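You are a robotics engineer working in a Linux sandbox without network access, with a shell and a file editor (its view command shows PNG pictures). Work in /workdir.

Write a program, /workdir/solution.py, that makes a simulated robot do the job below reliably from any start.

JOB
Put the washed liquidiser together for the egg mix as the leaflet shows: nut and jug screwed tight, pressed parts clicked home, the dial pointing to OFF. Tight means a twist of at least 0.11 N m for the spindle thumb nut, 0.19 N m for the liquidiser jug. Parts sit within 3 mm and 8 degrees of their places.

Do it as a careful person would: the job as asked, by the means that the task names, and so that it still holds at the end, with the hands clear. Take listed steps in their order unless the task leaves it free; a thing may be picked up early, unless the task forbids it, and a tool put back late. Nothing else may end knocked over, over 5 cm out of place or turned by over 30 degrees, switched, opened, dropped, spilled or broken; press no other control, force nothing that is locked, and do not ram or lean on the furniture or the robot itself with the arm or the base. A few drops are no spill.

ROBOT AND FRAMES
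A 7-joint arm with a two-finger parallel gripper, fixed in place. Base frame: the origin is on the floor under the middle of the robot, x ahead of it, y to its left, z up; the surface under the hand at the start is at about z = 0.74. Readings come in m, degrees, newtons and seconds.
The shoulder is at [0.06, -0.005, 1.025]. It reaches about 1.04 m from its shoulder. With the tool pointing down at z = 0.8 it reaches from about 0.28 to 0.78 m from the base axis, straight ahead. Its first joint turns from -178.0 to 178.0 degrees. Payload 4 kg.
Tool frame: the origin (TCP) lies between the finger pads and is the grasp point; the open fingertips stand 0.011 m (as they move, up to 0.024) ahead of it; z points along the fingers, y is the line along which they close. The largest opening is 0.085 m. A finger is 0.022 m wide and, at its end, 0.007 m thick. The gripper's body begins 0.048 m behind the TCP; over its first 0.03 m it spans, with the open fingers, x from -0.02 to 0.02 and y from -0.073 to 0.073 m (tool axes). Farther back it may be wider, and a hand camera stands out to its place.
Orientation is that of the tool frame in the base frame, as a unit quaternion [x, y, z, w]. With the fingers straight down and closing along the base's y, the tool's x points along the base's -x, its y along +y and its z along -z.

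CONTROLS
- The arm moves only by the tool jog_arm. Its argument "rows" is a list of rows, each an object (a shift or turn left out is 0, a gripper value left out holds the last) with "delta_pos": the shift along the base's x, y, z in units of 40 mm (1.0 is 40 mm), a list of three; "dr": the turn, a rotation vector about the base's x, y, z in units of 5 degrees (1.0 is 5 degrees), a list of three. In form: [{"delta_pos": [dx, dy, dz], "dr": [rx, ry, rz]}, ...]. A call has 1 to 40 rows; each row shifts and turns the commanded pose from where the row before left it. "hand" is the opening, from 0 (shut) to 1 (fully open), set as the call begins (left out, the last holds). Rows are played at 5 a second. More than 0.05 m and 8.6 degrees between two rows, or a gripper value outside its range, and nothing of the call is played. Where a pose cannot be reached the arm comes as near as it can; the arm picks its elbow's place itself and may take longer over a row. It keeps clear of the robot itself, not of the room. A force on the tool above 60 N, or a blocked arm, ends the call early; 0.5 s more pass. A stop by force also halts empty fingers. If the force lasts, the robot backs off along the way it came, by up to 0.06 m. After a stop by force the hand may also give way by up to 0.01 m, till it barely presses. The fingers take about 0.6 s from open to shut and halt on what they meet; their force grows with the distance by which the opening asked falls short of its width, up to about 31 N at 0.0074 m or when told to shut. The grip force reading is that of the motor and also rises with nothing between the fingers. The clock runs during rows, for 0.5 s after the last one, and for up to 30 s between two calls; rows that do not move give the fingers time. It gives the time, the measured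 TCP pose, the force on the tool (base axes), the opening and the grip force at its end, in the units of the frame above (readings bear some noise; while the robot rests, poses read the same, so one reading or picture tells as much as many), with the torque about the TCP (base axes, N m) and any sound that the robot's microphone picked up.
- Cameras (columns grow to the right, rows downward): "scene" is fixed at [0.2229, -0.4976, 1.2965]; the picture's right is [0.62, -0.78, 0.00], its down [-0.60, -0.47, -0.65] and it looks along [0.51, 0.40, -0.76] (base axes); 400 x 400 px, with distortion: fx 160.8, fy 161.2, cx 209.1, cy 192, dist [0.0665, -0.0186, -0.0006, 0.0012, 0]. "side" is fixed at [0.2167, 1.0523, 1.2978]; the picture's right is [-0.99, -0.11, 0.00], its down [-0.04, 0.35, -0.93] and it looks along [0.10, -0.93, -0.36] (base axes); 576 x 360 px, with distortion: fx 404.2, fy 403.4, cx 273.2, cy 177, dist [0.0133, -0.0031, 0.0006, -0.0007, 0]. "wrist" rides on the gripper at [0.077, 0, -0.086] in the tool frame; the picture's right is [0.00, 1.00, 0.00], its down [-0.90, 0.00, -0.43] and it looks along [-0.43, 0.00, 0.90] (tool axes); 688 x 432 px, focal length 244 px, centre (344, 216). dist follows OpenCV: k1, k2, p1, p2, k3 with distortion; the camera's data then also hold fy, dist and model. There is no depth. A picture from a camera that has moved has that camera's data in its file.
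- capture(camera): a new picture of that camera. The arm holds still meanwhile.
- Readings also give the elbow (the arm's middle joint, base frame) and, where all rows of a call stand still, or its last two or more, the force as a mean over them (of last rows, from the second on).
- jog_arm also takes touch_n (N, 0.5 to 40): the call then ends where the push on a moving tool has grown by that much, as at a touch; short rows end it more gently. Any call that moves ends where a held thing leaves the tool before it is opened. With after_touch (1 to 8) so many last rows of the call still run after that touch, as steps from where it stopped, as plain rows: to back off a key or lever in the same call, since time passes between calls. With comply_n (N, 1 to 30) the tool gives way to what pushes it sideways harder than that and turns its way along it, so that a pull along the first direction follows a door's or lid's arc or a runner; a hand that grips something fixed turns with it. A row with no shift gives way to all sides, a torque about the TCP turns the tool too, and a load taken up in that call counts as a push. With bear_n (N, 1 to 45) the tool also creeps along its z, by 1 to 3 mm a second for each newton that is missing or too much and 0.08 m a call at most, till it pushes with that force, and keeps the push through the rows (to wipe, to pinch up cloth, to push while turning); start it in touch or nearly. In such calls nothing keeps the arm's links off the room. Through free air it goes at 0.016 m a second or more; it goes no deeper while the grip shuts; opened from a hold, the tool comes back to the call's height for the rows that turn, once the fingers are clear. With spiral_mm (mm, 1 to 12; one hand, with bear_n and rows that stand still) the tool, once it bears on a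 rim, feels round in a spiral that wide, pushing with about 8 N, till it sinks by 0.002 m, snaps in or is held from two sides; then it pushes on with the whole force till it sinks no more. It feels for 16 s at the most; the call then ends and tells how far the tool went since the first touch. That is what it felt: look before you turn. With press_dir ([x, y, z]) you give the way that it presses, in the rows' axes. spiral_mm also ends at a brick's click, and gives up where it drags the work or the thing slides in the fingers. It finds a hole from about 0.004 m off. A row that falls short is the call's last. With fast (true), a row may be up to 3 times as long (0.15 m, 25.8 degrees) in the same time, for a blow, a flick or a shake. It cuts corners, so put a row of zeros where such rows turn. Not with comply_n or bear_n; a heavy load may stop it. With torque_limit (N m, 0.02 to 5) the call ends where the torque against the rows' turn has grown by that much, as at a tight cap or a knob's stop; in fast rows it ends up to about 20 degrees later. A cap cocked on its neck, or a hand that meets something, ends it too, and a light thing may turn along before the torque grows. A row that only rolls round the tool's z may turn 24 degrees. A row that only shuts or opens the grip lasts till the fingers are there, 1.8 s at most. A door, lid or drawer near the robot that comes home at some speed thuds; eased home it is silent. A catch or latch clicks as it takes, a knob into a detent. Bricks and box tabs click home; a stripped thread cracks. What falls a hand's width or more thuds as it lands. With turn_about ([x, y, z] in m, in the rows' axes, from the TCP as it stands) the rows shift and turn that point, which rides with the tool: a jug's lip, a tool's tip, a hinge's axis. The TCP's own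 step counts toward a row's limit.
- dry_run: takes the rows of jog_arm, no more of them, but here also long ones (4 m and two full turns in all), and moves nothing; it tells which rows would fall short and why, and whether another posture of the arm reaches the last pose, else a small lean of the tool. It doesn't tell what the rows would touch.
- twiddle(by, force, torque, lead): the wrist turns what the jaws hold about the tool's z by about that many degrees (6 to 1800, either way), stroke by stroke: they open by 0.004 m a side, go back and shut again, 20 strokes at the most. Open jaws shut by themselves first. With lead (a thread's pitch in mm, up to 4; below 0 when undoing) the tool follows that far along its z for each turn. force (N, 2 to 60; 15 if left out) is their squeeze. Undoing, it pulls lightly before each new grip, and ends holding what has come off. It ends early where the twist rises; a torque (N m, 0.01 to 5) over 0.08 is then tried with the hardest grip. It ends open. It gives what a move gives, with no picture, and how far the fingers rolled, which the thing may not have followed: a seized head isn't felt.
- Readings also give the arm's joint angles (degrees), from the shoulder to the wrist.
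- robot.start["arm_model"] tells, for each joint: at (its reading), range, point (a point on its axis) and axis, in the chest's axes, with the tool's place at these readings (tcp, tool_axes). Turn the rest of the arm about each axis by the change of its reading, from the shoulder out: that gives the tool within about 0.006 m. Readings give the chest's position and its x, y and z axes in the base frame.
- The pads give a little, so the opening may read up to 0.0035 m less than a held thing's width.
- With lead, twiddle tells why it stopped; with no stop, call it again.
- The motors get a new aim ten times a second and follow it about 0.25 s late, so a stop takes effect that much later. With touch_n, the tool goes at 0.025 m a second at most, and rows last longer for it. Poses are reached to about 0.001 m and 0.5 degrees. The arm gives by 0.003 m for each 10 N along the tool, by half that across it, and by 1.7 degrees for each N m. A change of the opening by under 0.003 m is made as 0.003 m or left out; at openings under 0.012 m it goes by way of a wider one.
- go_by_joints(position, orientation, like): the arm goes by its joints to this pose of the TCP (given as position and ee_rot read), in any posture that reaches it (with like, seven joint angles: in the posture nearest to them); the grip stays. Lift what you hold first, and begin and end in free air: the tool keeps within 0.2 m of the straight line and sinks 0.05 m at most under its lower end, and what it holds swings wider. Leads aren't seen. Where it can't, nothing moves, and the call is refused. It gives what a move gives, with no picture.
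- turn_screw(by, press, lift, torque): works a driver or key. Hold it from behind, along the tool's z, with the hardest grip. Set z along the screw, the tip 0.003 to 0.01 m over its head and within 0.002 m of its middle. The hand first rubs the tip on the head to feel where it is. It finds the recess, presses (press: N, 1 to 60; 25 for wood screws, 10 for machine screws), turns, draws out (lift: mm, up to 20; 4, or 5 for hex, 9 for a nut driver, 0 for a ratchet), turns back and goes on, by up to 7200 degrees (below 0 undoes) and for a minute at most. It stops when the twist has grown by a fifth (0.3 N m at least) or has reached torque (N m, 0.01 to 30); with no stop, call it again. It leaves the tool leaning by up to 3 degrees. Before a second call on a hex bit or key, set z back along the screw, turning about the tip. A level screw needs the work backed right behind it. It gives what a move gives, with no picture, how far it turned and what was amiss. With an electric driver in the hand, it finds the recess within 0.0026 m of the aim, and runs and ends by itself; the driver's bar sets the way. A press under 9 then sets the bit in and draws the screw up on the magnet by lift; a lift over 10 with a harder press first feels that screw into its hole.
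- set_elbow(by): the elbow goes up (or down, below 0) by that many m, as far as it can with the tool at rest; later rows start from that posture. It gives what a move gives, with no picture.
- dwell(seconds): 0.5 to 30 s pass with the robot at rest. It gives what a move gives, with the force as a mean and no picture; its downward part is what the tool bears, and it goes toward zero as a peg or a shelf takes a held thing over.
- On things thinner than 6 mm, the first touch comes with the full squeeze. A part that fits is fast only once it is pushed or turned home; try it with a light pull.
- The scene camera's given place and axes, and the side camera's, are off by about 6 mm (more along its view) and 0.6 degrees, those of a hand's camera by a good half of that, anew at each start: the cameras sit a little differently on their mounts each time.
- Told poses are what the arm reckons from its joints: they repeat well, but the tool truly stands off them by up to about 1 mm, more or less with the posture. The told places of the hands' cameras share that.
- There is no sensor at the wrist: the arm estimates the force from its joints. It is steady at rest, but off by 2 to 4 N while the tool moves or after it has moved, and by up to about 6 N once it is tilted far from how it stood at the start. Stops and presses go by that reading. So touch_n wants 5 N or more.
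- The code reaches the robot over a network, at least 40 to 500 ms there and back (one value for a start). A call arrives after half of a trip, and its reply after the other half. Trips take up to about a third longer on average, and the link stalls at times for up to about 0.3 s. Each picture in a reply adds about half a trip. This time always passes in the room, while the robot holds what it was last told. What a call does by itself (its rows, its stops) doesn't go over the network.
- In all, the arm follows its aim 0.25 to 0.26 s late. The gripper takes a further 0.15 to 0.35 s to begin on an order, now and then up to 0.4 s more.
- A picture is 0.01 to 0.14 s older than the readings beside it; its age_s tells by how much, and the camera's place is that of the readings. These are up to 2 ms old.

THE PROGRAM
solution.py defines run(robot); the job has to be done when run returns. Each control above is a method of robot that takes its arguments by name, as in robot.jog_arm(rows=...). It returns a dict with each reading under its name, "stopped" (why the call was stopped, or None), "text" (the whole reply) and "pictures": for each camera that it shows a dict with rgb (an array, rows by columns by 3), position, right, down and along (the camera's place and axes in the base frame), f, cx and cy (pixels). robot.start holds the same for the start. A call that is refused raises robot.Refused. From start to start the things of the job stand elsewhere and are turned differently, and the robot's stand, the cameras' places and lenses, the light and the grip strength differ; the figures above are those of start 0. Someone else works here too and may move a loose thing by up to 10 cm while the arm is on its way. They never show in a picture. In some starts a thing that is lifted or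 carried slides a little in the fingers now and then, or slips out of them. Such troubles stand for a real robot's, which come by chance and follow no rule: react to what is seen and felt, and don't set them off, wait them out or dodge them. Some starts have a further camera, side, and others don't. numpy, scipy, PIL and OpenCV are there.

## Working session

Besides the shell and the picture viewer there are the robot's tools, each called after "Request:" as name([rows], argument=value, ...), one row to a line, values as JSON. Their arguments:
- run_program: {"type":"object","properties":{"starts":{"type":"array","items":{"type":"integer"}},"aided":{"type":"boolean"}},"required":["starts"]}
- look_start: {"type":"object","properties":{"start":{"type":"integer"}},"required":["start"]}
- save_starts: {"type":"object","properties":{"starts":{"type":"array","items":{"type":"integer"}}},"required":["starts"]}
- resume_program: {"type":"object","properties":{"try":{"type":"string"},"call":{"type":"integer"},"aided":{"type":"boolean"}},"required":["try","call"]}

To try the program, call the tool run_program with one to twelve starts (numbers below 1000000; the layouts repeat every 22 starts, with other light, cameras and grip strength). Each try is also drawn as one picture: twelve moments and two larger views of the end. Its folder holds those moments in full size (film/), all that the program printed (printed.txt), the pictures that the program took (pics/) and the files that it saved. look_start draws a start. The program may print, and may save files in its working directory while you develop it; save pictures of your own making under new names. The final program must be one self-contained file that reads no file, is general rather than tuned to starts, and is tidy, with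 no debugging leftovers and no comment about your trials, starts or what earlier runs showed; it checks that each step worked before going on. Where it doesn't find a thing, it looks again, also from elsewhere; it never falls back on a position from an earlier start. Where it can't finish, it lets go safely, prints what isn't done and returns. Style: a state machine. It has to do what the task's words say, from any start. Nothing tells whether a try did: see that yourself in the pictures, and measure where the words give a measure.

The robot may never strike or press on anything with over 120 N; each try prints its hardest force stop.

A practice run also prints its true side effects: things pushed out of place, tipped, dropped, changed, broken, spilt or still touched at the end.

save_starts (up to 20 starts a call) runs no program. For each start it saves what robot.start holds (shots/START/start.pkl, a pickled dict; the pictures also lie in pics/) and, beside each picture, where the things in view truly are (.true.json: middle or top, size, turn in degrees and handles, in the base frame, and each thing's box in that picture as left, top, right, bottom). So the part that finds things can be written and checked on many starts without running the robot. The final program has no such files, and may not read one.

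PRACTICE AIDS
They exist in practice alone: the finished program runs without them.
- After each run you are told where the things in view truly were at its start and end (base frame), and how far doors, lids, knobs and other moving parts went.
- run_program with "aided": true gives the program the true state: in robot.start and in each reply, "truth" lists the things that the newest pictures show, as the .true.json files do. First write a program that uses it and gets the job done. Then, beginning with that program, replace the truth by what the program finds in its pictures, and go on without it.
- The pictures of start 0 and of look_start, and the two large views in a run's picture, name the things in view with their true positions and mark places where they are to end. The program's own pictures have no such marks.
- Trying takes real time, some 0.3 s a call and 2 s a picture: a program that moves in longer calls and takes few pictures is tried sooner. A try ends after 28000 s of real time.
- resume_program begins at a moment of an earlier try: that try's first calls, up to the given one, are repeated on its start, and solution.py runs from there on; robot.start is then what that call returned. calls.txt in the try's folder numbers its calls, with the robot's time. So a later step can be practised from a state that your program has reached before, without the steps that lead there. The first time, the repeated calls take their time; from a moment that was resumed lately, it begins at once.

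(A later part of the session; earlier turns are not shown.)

View /workdir/v/a.png

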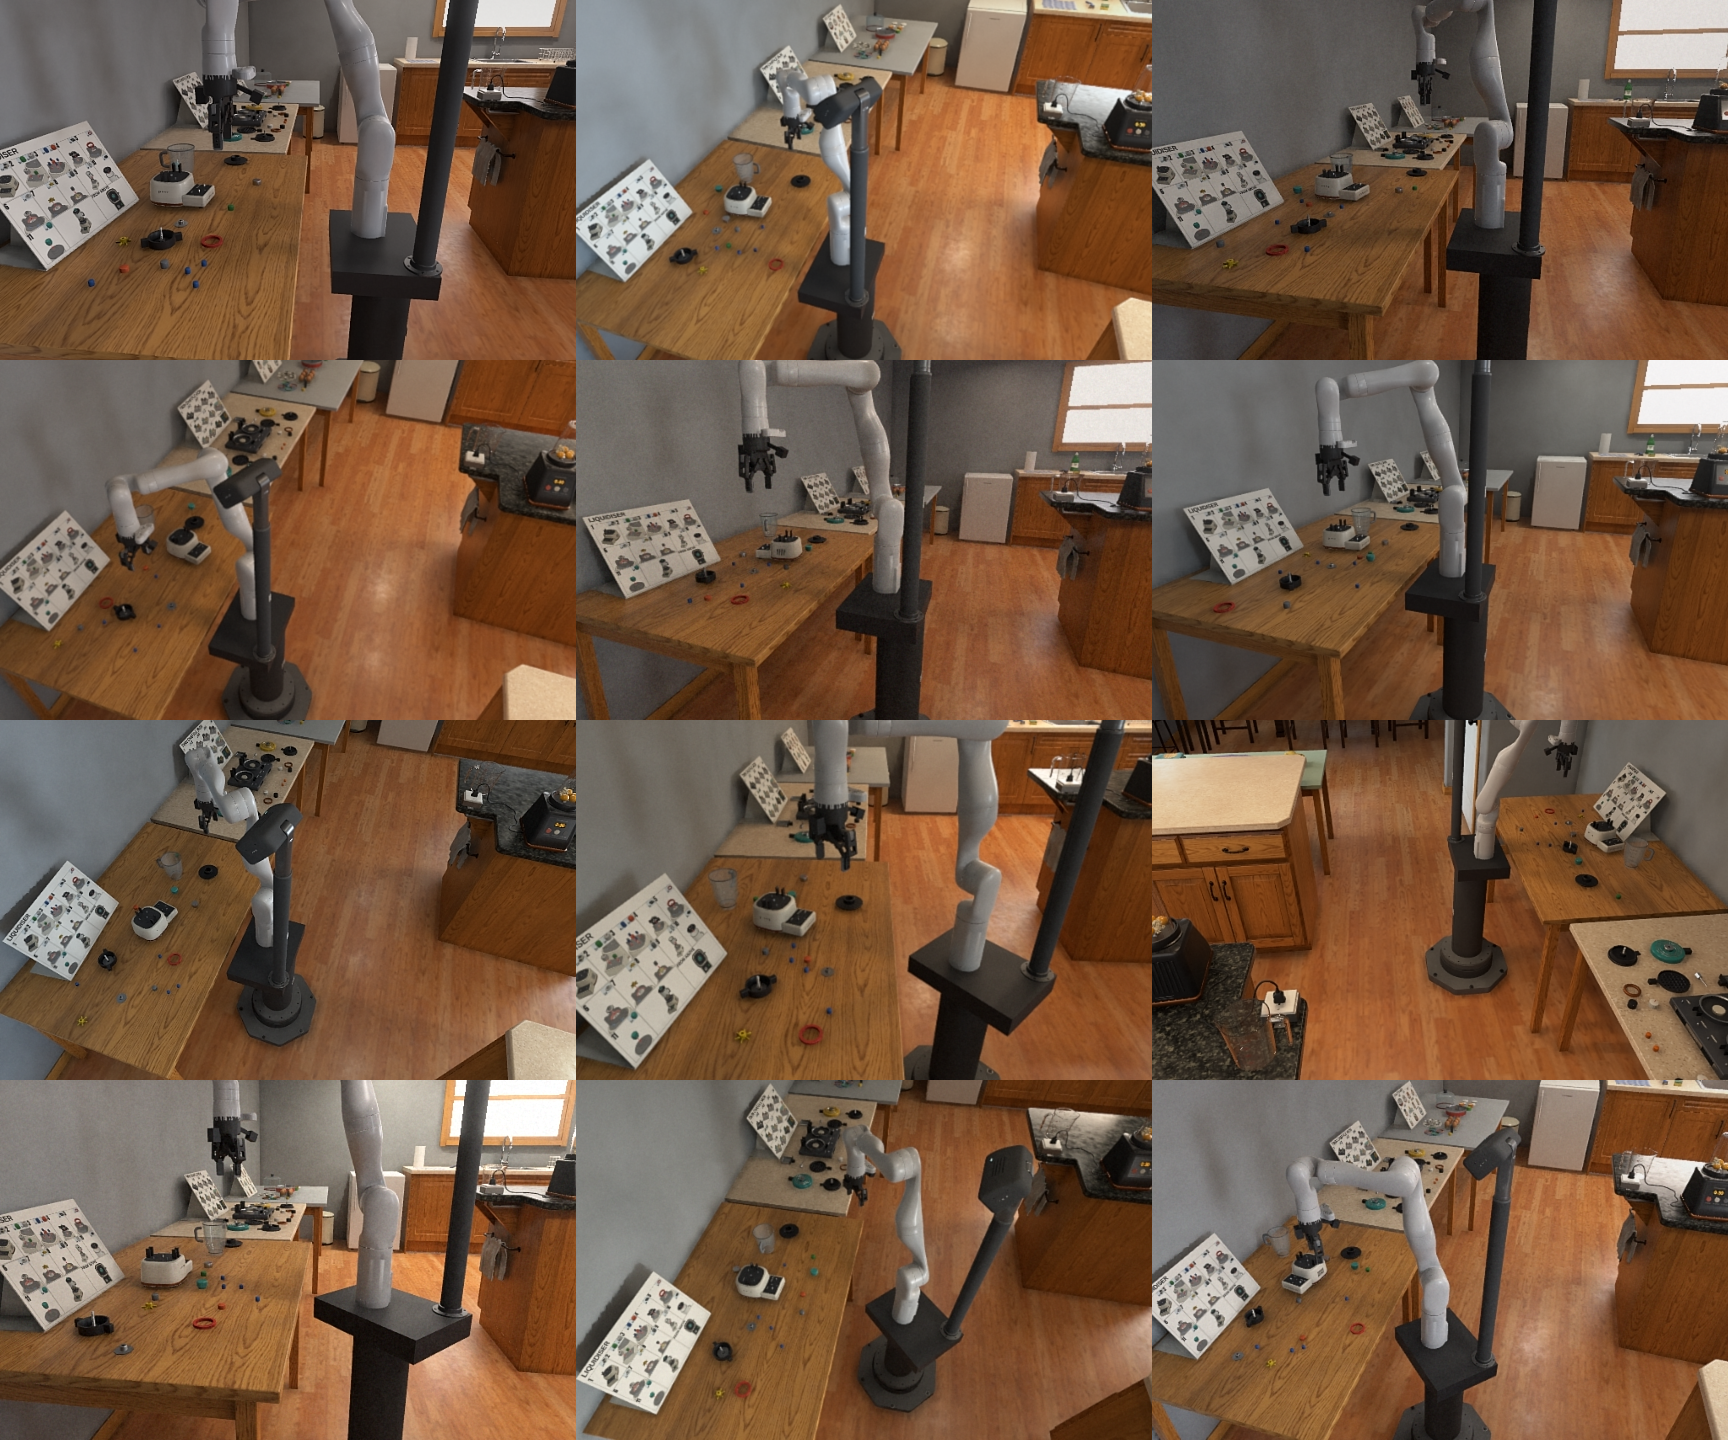

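View /workdir/v/b.png

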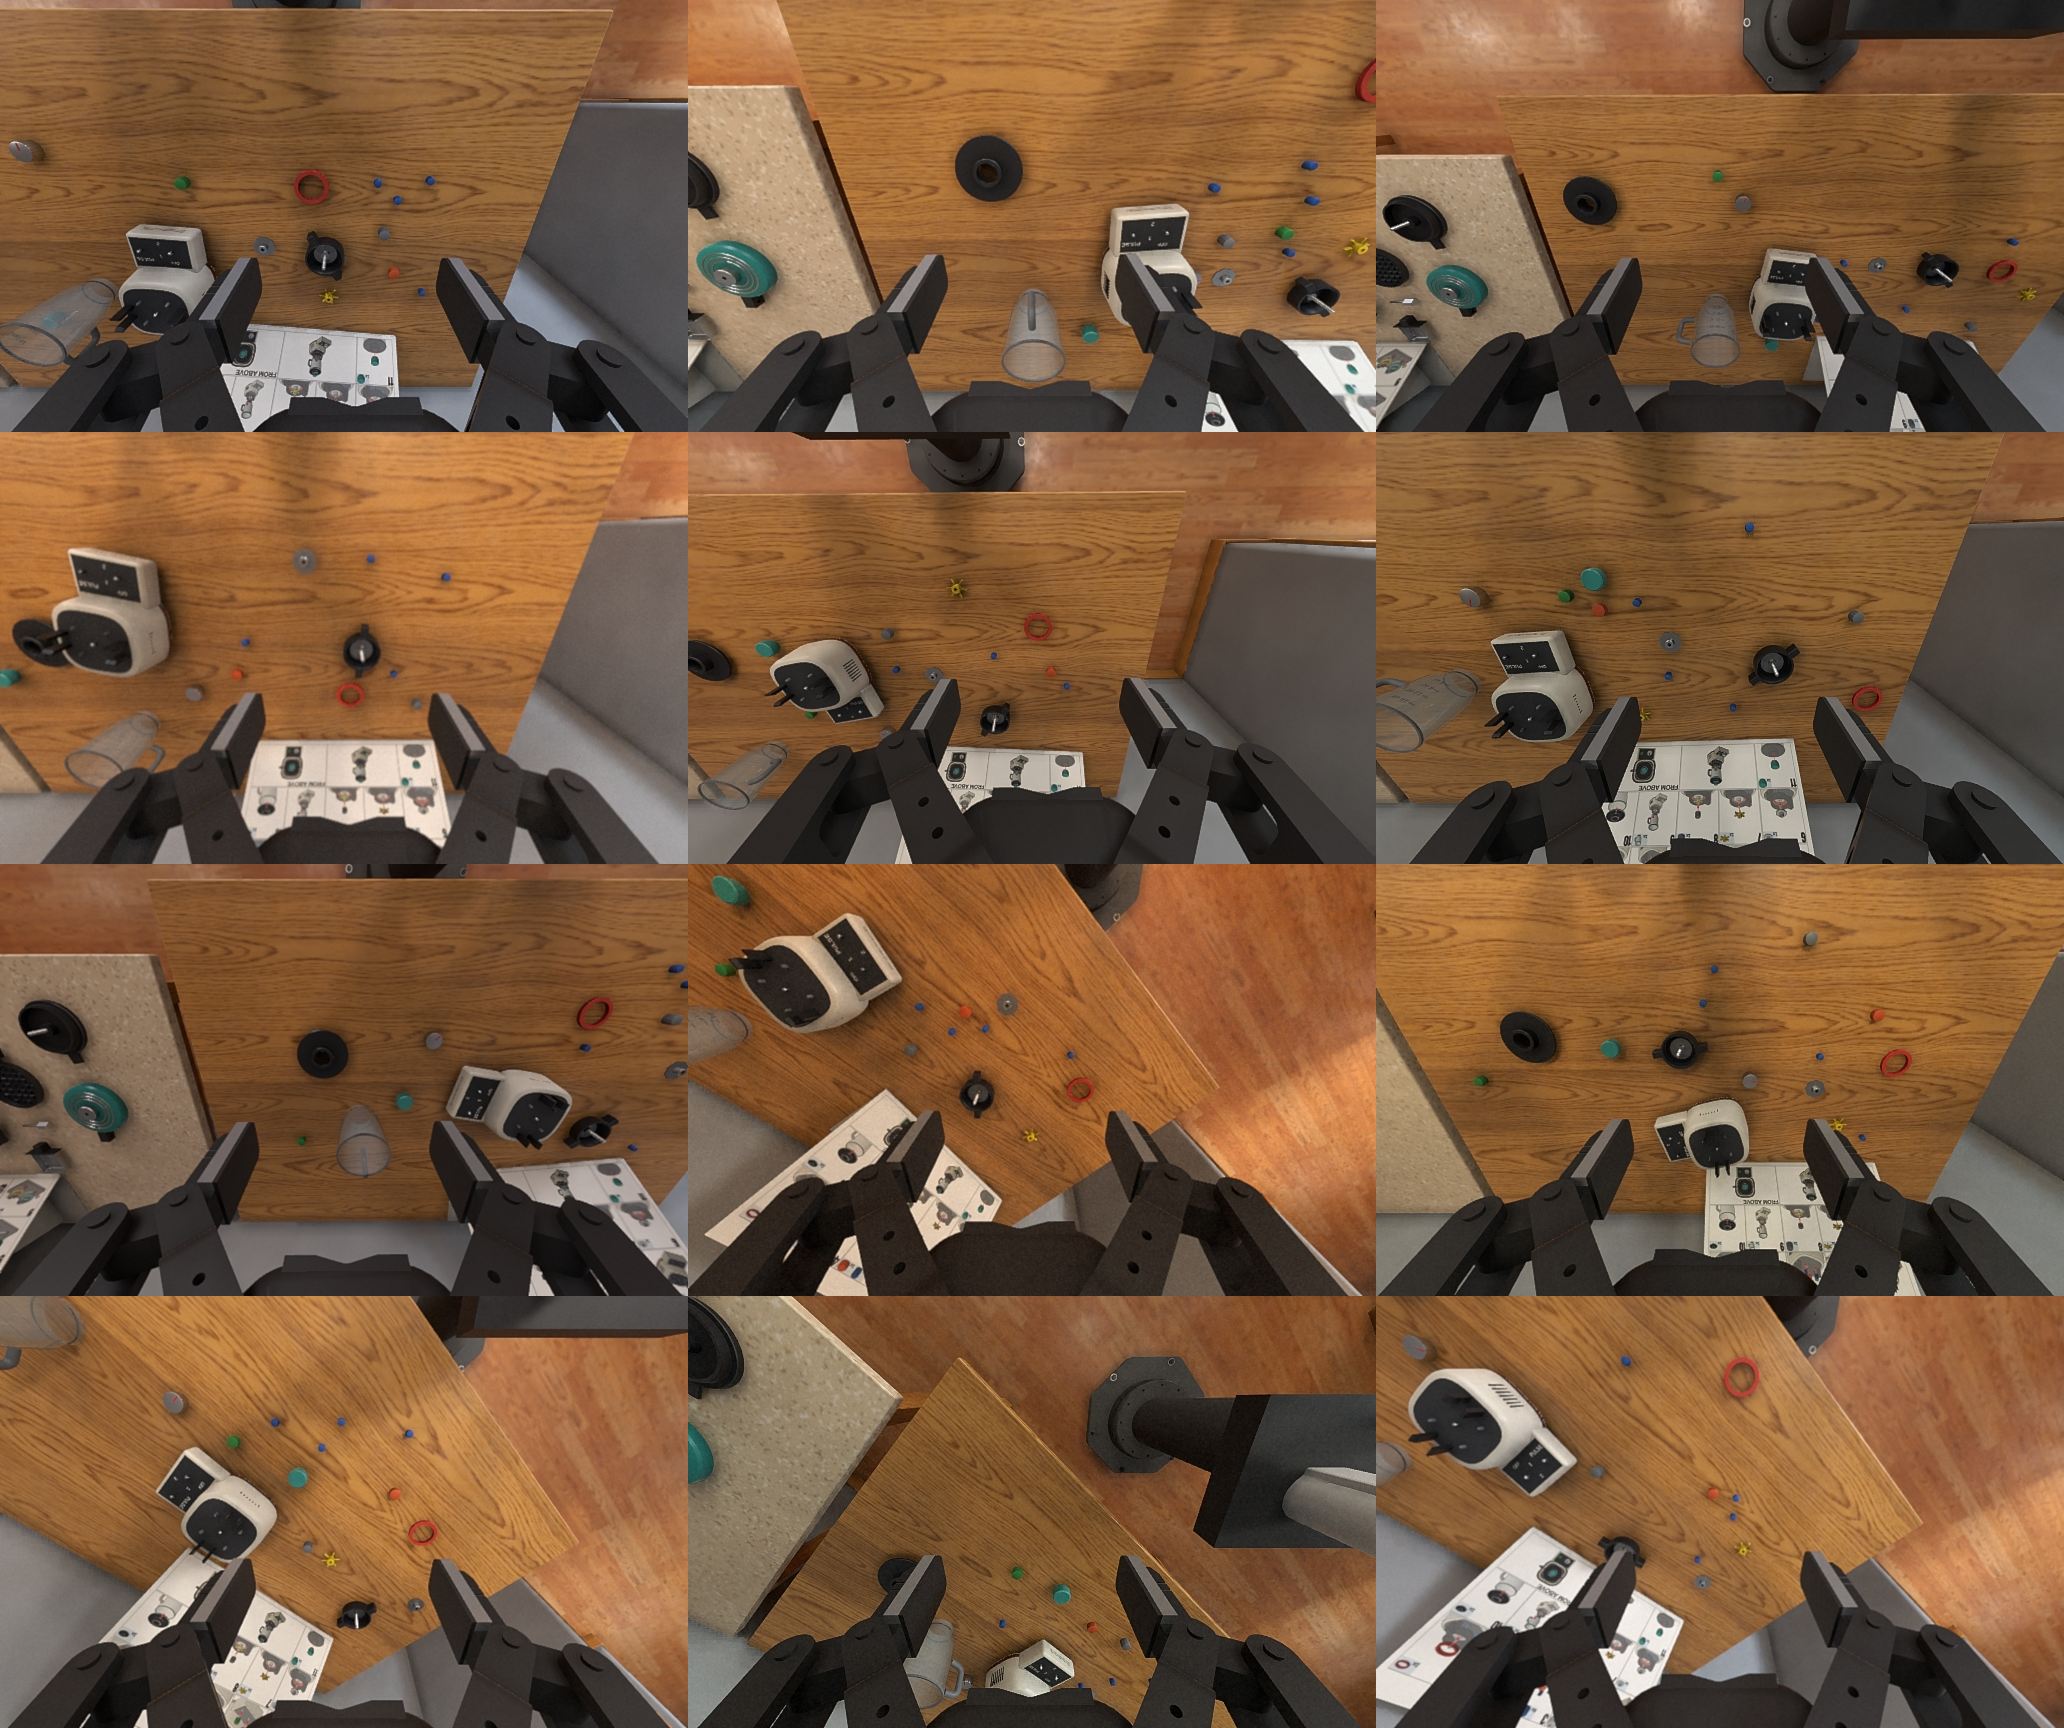

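View /workdir/v/c.png

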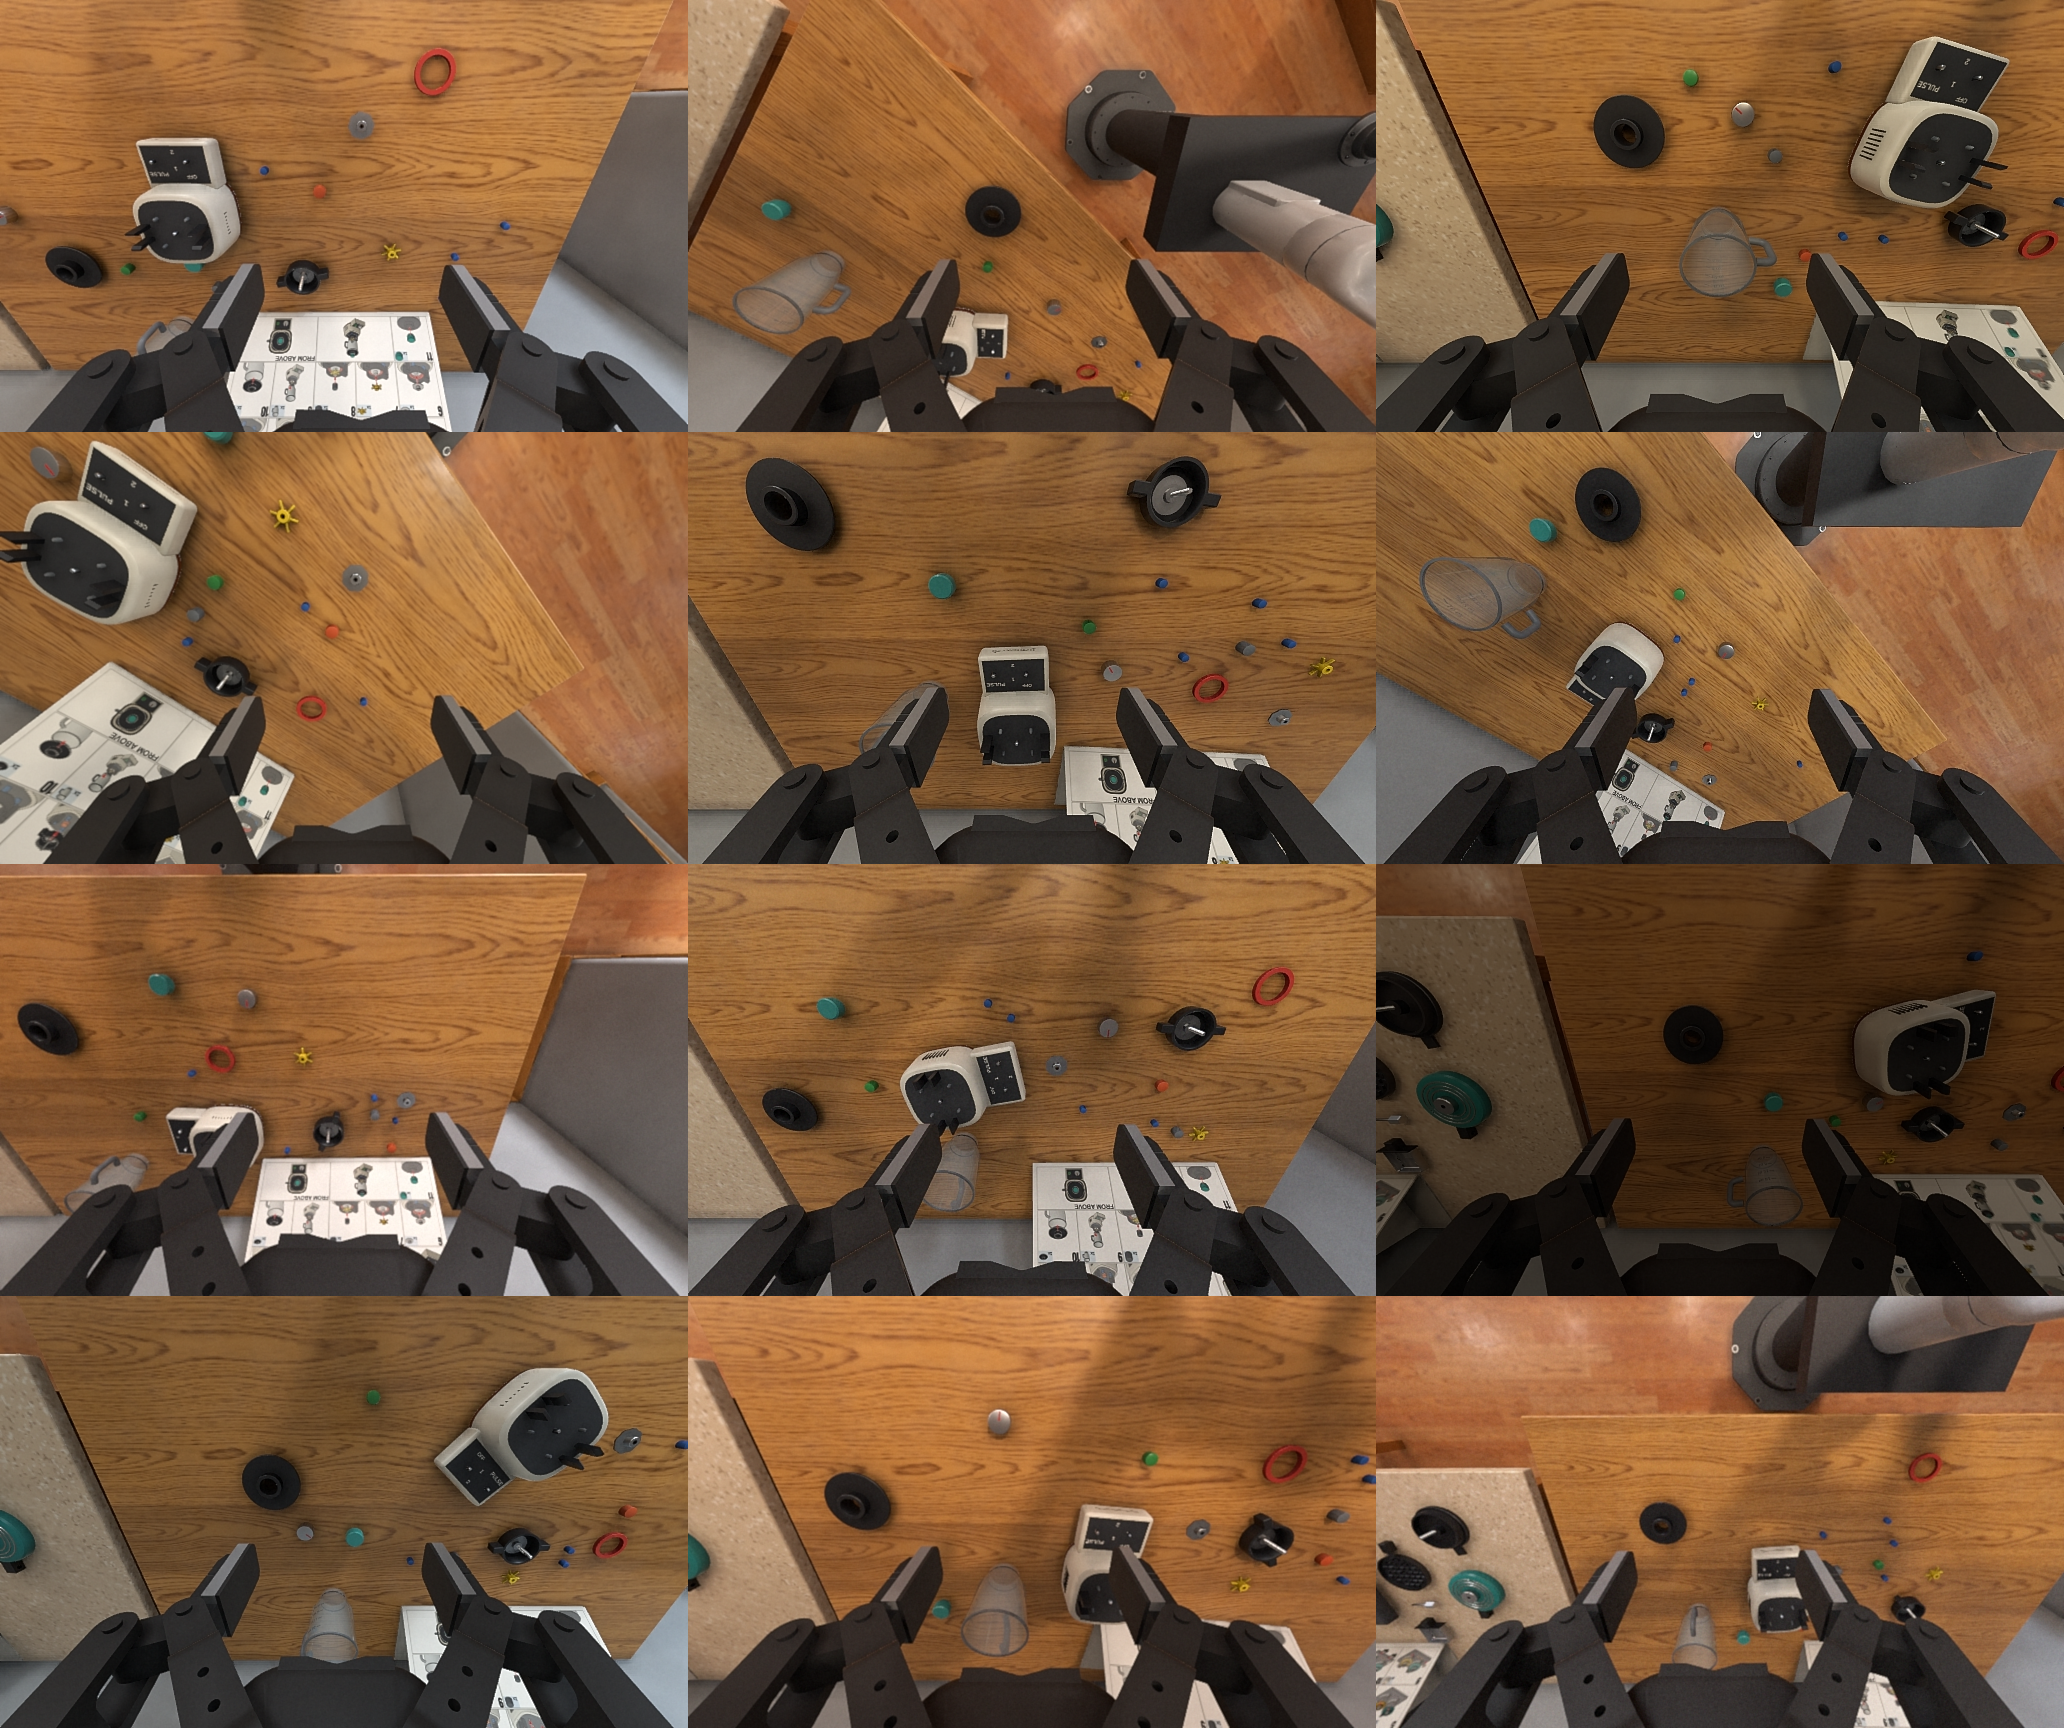

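```bash
cd /workdir; cat > geo.py <<'E'
import numpy as np, json, pickle, cv2
def ray(c,u,v):
    if 'dist' in c:
        K=np.array([[c['f'],0,c['cx']],[0,c.get('fy',c['f']),c['cy']],[0,0,1]])
        x,y=cv2.undistortPoints(np.array([[[u,v]]],float),K,np.array(c['dist'],float))[0,0]
    else: x,y=(u-c['cx'])/c['f'],(v-c['cy'])/c['f']
    return x*np.array(c['right'])+y*np.array(c['down'])+np.array(c['along'])
def hit(c,u,v,z):
    d=ray(c,u,v);p=np.array(c['position']);return p+d*(z-p[2])/d[2]
def tri(obs):
    A=np.zeros((3,3));b=np.zeros(3)
    for c,u,v in obs:
        d=ray(c,u,v);d/=np.linalg.norm(d);M=np.eye(3)-np.outer(d,d);A+=M;b+=M@np.array(c['position'])
    return np.linalg.solve(A,b)
E
python3 -c "
from geo import *
d=pickle.load(open('shots/0/start.pkl','rb'))['pictures']
print(hit(d['wrist'],248,325,.74),hit(d['wrist'],396,335,.74))
print(hit(d['side'],47,269,.74),hit(d['side'],139,203,.74))
print(tri([(d['side'],85,122),(d['scene'],249,97)]))
print(hit(d['wrist'],612,10,.74),hit(d['wrist'],475,386,.74))
"
python3 - <<'E'
import pickle,json,glob,numpy as np
R={}
for s in range(40):
    T={}
    for f in glob.glob(f'/workdir/shots/{s}/pics/*.true.json'):
        for t in json.load(open(f))['things']:
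            T[(t['name'],tuple(t['centre']))]=t
    for (n,c),t in T.items(): R.setdefault(n,[]).append((np.hypot(c[0]-.06,c[1]),np.degrees(np.arctan2(c[1],c[0]-.06)),t['tilt'],t['foot_top_z'][0],*t['size']))
    print(s,len(T),sum(n=='rubber buffer' for n,c in T),end=' | ')
print()
for n,v in R.items(): v=np.array(v);print(n,v.min(0).round(3),v.max(0).round(3))
E
```

```text
[ 0.81475934 -0.05097313  0.74      ] [0.84767114 0.28973541 0.74      ]
[0.85054173 0.27972492 0.74      ] [ 0.79023314 -0.11122565  0.74      ]
[ 0.95253877 -0.14288573  1.00794901]
[0.24727015 0.5108203  0.74      ] [1.04575183 0.52040795 0.74      ]
0 16 4 | 1 16 4 | 2 15 3 | 3 15 4 | 4 15 3 | 5 16 4 | 6 15 4 | 7 16 4 | 8 16 4 | 9 16 4 | 10 14 2 | 11 15 4 | 12 15 3 | 13 14 2 | 14 16 4 | 15 15 3 | 16 16 4 | 17 16 4 | 18 16 4 | 19 16 4 | 20 13 1 | 21 16 4 | 22 15 3 | 23 16 4 | 24 15 3 | 25 16 4 | 26 16 4 | 27 16 4 | 28 14 3 | 29 16 4 | 30 16 4 | 31 15 4 | 32 16 4 | 33 14 2 | 34 16 4 | 35 14 2 | 36 16 4 | 37 16 4 | 38 16 4 | 39 15 3 | 
liquidiser base [  0.38  -61.442   0.      0.74    0.132   0.194   0.116] [ 0.675 15.904  0.     0.74   0.132  0.194  0.116]
jug collar [  0.322 -39.562   0.      0.74    0.108   0.072   0.05 ] [ 0.753 29.18   0.     0.74   0.108  0.072  0.05 ]
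seal ring [ 2.6600e-01 -3.9223e+01  0.0000e+00  7.4000e-01  5.8000e-02  5.8000e-02
  8.0000e-03] [7.6300e-01 5.0885e+01 0.0000e+00 7.4000e-01 5.8000e-02 5.8000e-02
 8.0000e-03]
frothing disc [ 3.460e-01 -3.565e+01  0.000e+00  7.400e-01  4.000e-02  4.000e-02
  1.300e-02] [7.9400e-01 4.4875e+01 0.0000e+00 7.4000e-01 4.0000e-02 4.0000e-02
 1.3000e-02]
egg beater star [ 3.620e-01 -4.176e+01  0.000e+00  7.400e-01  4.000e-02  3.600e-02
  1.300e-02] [8.0200e-01 4.6818e+01 0.0000e+00 7.4000e-01 4.0000e-02 3.6000e-02
 1.3000e-02]
drive gear [ 3.8300e-01 -4.7341e+01  0.0000e+00  7.4000e-01  2.2000e-02  2.2000e-02
  1.2000e-02] [7.5600e-01 4.5384e+01 0.0000e+00 7.4000e-01 2.2000e-02 2.2000e-02
 1.2000e-02]
rubber buffer [ 2.9500e-01 -6.1832e+01  0.0000e+00  7.4000e-01  1.3000e-02  1.3000e-02
  1.3000e-02] [8.1900e-01 5.2136e+01 0.0000e+00 7.4000e-01 1.3000e-02 1.3000e-02
 1.3000e-02]
spindle thumb nut [ 3.3900e-01 -4.9481e+01  0.0000e+00  7.4000e-01  2.0000e-02  2.0000e-02
  1.7000e-02] [7.9300e-01 4.7045e+01 0.0000e+00 7.4000e-01 2.0000e-02 2.0000e-02
 1.7000e-02]
liquidiser jug [  0.594 -81.545   0.      0.74    0.134   0.098   0.132] [  0.93  -14.668   0.      0.74    0.134   0.098   0.132]
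jug lid [ 4.4000e-01 -9.2634e+01  0.0000e+00  7.4000e-01  1.0200e-01  1.0200e-01
  2.8000e-02] [ 8.2700e-01 -3.1736e+01  0.0000e+00  7.4000e-01  1.0200e-01  1.0200e-01
  2.8000e-02]
filler stopper [ 3.0400e-01 -8.9725e+01  0.0000e+00  7.4000e-01  3.4000e-02  3.4000e-02
  2.5000e-02] [ 0.852 -2.789  0.     0.74   0.034  0.034  0.025]
speed dial [ 3.2500e-01 -8.6289e+01  0.0000e+00  7.4000e-01  3.2000e-02  3.2000e-02
  1.8000e-02] [ 0.795 16.216  0.     0.74   0.032  0.032  0.018]
pulse button [ 3.20e-01 -8.39e+01  0.00e+00  7.40e-01  2.00e-02  2.00e-02  1.50e-02] [ 0.78  11.263  0.     0.74   0.02   0.02   0.015]
```

```bash
cd /workdir; cat > xlib.py <<'E'
import numpy as np, cv2, pickle, time
from scipy.spatial.transform import Rotation as Rot
CAM_P=np.array([0.077,0,-0.086])
CAM_R=np.array([[0,1,0],[-0.9026,0,-0.4305],[-0.4305,0,0.9026]]).T  # columns right, down, along in tool
def down(yaw):
    return Rot.from_euler('z',yaw,degrees=True).as_matrix()@np.diag([-1.,1,-1])
class X:
    def __init__(s,robot):
        s.r=robot; s.last=robot.start; s.n=0
    @property
    def p(s): return np.array(s.last['position'])
    @property
    def R(s): return Rot.from_quat(s.last['ee_rot']).as_matrix()
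    def call(s,name,quiet=False,**k):
        o=getattr(s.r,name)(**k)
        if 'position' in o: s.last=o
        if not quiet:
            print('>>',name,{a:b for a,b in k.items() if a!='rows'},'|',' ; '.join(l for l in o['text'].split('\n') if not l.startswith(('chest','elbow'))),list(o.get('pictures',{})))
        return o
    def rows(s,p,R=None,step=.04,rstep=7,n=None):
        R=s.R if R is None else R
        d=np.array(p)-s.p; rv=Rot.from_matrix(R@s.R.T).as_rotvec(degrees=True)
        n=n or max(1,int(np.ceil(max(np.linalg.norm(d)/step,np.linalg.norm(rv)/rstep))))
        return [dict(delta_pos=(d/n/.04).tolist(),dr=(rv/n/5).tolist()) for _ in range(n)]
    def move(s,p,R=None,step=.04,rstep=7,**k):
        return s.call('jog_arm',rows=s.rows(p,R,step,rstep),**k)
    def hand(s,w,n=1,**k):
        return s.call('jog_arm',rows=[{}]*n,hand=w/.085,**k)
    def cam_pose(s,eye,at,down_hint):
        a=np.array(at,float)-eye;a/=np.linalg.norm(a)
        r=np.cross(down_hint,a);r/=np.linalg.norm(r);d=np.cross(a,r)
        R=np.stack([r,d,a],1)@CAM_R.T
        R=Rot.from_matrix(R).as_matrix()
        return np.array(eye)-R@CAM_P,R
    def snap(s,cam='wrist'):
        o=s.call('capture',quiet=True,camera=cam); return o['pictures'][cam]
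E
cat > e1.py <<'E'
def run(robot):
    x=X(robot)
    c=np.array([0.885,0.09,0.865]); n=np.array([-0.86,0.11,0.5]); n/=np.linalg.norm(n)
    r=np.array([-0.127,-0.992,0]); u=np.cross(n,r)
    u*=np.sign(u[2])
    for (a,b,d) in [(0,0.06,0.28),(-0.1,0.11,0.17),(0.0,0.11,0.17),(0.1,0.11,0.17),(0.1,0.02,0.17),(0.0,0.02,0.17),(-0.1,0.02,0.17),(-0.1,-0.05,0.18),(0.08,-0.05,0.18)]:
        at=c+a*r+b*u
        p,R=x.cam_pose(at+d*n,at,[0,0,1])
        x.move(p,R); print(p)
        x.snap()
E
cat xlib.py e1.py > solution.py
```

```text
(no output)
```

Request:
run_program(starts=[0], aided=true)

```text
start 0: the program ran to its end; ended at 23 s after 18 calls; force stops 0; side effects: none; picture: runs/003_start0/film.png
truly, at the start (base frame, m): liquidiser base middle [0.651, -0.149, 0.798], turned -95.0 degrees; jug collar middle [0.617, 0.131, 0.765], turned 28.0 degrees; seal ring middle [0.484, 0.112, 0.744], turned 72.0 degrees; frothing disc middle [0.602, 0.017, 0.746], turned -67.0 degrees; egg beater star middle [0.723, 0.135, 0.746], turned 140.0 degrees; drive gear middle [0.661, 0.264, 0.746], turned 70.0 degrees; rubber buffer middle [0.709, 0.326, 0.746], turned 128.0 degrees; rubber buffer middle [0.476, 0.222, 0.746], turned 9.0 degrees; rubber buffer middle [0.507, 0.257, 0.746], turned -62.0 degrees; rubber buffer middle [0.472, 0.307, 0.746], turned -63.0 degrees; spindle thumb nut middle [0.57, 0.238, 0.748], turned -95.0 degrees; liquidiser jug middle [0.722, -0.325, 0.806], turned 7.0 degrees; jug lid middle [0.551, -0.557, 0.754], turned 31.0 degrees; filler stopper middle [0.781, -0.454, 0.752], turned -66.0 degrees; speed dial middle [0.425, -0.32, 0.749], turned 84.0 degrees; pulse button middle [0.476, -0.097, 0.747], turned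 73.0 degrees
truly, at the end (base frame, m): liquidiser base middle [0.651, -0.149, 0.798], turned -95.0 degrees; jug collar middle [0.617, 0.131, 0.765], turned 28.0 degrees; seal ring middle [0.484, 0.112, 0.744], turned 72.0 degrees; frothing disc middle [0.602, 0.017, 0.746], turned -67.0 degrees; egg beater star middle [0.723, 0.135, 0.746], turned 140.0 degrees; drive gear middle [0.661, 0.264, 0.746], turned 70.0 degrees; rubber buffer middle [0.709, 0.326, 0.746], turned 128.0 degrees; rubber buffer middle [0.476, 0.222, 0.746], turned 9.0 degrees; rubber buffer middle [0.507, 0.257, 0.746], turned -62.0 degrees; rubber buffer middle [0.472, 0.307, 0.746], turned -63.0 degrees; spindle thumb nut middle [0.57, 0.238, 0.748], turned -95.0 degrees; liquidiser jug middle [0.722, -0.325, 0.806], turned 7.0 degrees; jug lid middle [0.551, -0.557, 0.754], turned 31.0 degrees; filler stopper middle [0.781, -0.454, 0.752], turned -66.0 degrees; speed dial middle [0.425, -0.32, 0.749], turned 84.0 degrees; pulse button middle [0.476, -0.097, 0.747], turned 73.0 degrees
.01802201]
>> jog_arm {} | time: 8.1 ; position: [0.905, 0.0873, 1.0182] ; ee_rot: [0.06, 0.953, -0.019, 0.295] ; force: [0.6, -1.1, 0.4] ; ft_torque: [0.24, 0.24, 0.0] ; width: 0.0851 ; grip_force: 0.0 ; joint angles: [5.9, 62.7, -22.7, 19.1, 32.7, 67.3, 158.1] ; joints allow a turn about the tool's z of: [340.0, -20.0] []
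[0.90471368 0.08747209 1.01802201]
>> jog_arm {} | time: 10.2 ; position: [0.8924, -0.0111, 1.0184] ; ee_rot: [0.06, 0.953, -0.018, 0.296] ; force: [-2.5, -0.8, 0.5] ; ft_torque: [0.04, -0.21, 0.04] ; width: 0.0851 ; grip_force: 0.0 ; joint angles: [-5.5, 56.8, -25.1, 33.3, 30.5, 59.2, 162.4] ; joints allow a turn about the tool's z of: [360.0, -10.0] []
[ 0.89201368 -0.01172791  1.01802201]
>> jog_arm {} | time: 12.4 ; position: [0.8471, -0.0063, 0.9396] ; ee_rot: [0.061, 0.953, -0.019, 0.298] ; force: [-0.1, -1.1, 0.5] ; ft_torque: [0.18, 0.11, 0.06] ; width: 0.0851 ; grip_force: 0.1 ; joint angles: [-7.8, 50.9, -21.3, 60.4, 34.1, 39.6, 151.1] ; joints allow a turn about the tool's z of: [360.0, -30.0] []
[ 0.84741158 -0.00601776  0.94005015]
>> jog_arm {} | time: 15.2 ; position: [0.8601, 0.0929, 0.9401] ; ee_rot: [0.061, 0.953, -0.019, 0.297] ; force: [0.2, -2.0, 0.6] ; ft_torque: [0.31, 0.08, 0.18] ; width: 0.0851 ; grip_force: 0.1 ; joint angles: [3.2, 54.0, -18.4, 52.8, 35.7, 45.2, 143.8] ; joints allow a turn about the tool's z of: [360.0, -40.0] []
[0.86011158 0.09318224 0.94005015]
>> jog_arm {} | time: 17.4 ; position: [0.8726, 0.1916, 0.94] ; ee_rot: [0.061, 0.953, -0.021, 0.295] ; force: [-0.1, -0.4, 0.5] ; ft_torque: [0.12, 0.04, 0.24] ; width: 0.0851 ; grip_force: 0.0 ; joint angles: [13.8, 60.7, -16.8, 37.7, 36.0, 54.6, 140.6] ; joints allow a turn about the tool's z of: [340.0, -40.0] []
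[0.87281158 0.19238224 0.94005015]
>> jog_arm {} | time: 19.4 ; position: [0.8294, 0.1985, 0.885] ; ee_rot: [0.061, 0.953, -0.02, 0.297] ; force: [-0.8, -1.7, 0.6] ; ft_torque: [0.24, 0.01, 0.16] ; width: 0.0851 ; grip_force: 0.1 ; joint angles: [15.1, 56.2, -12.4, 57.6, 39.9, 41.2, 128.7] ; joints allow a turn about the tool's z of: [360.0, -50.0] []
[0.82952835 0.19792253 0.88440114]
>> jog_arm {} | time: 22.6 ; position: [0.8074, 0.0201, 0.8841] ; ee_rot: [0.062, 0.953, -0.016, 0.295] ; force: [-0.4, -1.0, 0.1] ; ft_torque: [0.09, -0.08, 0.04] ; width: 0.0851 ; grip_force: 0.1 ; joint angles: [-4.9, 49.0, -17.1, 74.5, 40.5, 28.6, 138.8] ; joints allow a turn about the tool's z of: [360.0, -50.0] []
[0.80666835 0.01936253 0.88440114]
```

```bash
cd /workdir; ls runs/003_start0 runs/003_start0/*/; head -5 runs/003_start0/calls.txt; cat > mont.py <<'E'
import sys
from PIL import Image
def mont(files,out,cols=2,scale=1,rot=False,crop=None):
    ims=[Image.open(f).convert('RGB') if isinstance(f,str) else Image.fromarray(f) for f in files]
    if crop: ims=[m.crop(crop) for m in ims]
    if rot: ims=[m.rotate(180) for m in ims]
    ims=[m.resize((int(m.size[0]*scale),int(m.size[1]*scale)),Image.LANCZOS) for m in ims]
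    W=max(m.size[0] for m in ims);H=max(m.size[1] for m in ims)
    o=Image.new('RGB',(W*cols,H*((len(ims)+cols-1)//cols)))
    for i,m in enumerate(ims): o.paste(m,((i%cols)*W,(i//cols)*H))
    o.save(out)
E
python3 -c "
from mont import *;import glob
f=sorted(glob.glob('runs/003_start0/pics/*wrist.png'));print(f)
mont(f[-9:-8],'v/a.png',1,2.2,True)
mont(f[-8:-5],'v/b.png',1,2,True,(60,0,628,330))
mont(f[-5:-2],'v/c.png',1,2,True,(60,0,628,330))
"
```

```text
runs/003_start0:
calls.txt
film
film.png
pics
printed.txt
solution.py

runs/003_start0/film/:
00_0s.png
01_0s.png
02_6s.png
03_6s.png
04_12s.png
05_12s.png
06_18s.png
07_18s.png
08_23s.png
09_23s.png
10_23s.png
11_23s.png

runs/003_start0/pics/:
000_scene.json
000_scene.png
000_side.json
000_side.png
000_wrist.json
000_wrist.png
002_wrist.json
002_wrist.png
005_wrist.json
005_wrist.png
007_wrist.json
007_wrist.png
009_wrist.json
009_wrist.png
012_wrist.json
012_wrist.png
014_wrist.json
014_wrist.png
016_wrist.json
016_wrist.png
019_wrist.json
019_wrist.png
021_wrist.json
021_wrist.png
1 2.8 s jog_arm
2 3.2 s capture
3 5.9 s jog_arm
4 6.3 s capture
5 8.1 s jog_arm
['runs/003_start0/pics/000_wrist.png', 'runs/003_start0/pics/002_wrist.png', 'runs/003_start0/pics/005_wrist.png', 'runs/003_start0/pics/007_wrist.png', 'runs/003_start0/pics/009_wrist.png', 'runs/003_start0/pics/012_wrist.png', 'runs/003_start0/pics/014_wrist.png', 'runs/003_start0/pics/016_wrist.png', 'runs/003_start0/pics/019_wrist.png', 'runs/003_start0/pics/021_wrist.png']
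```

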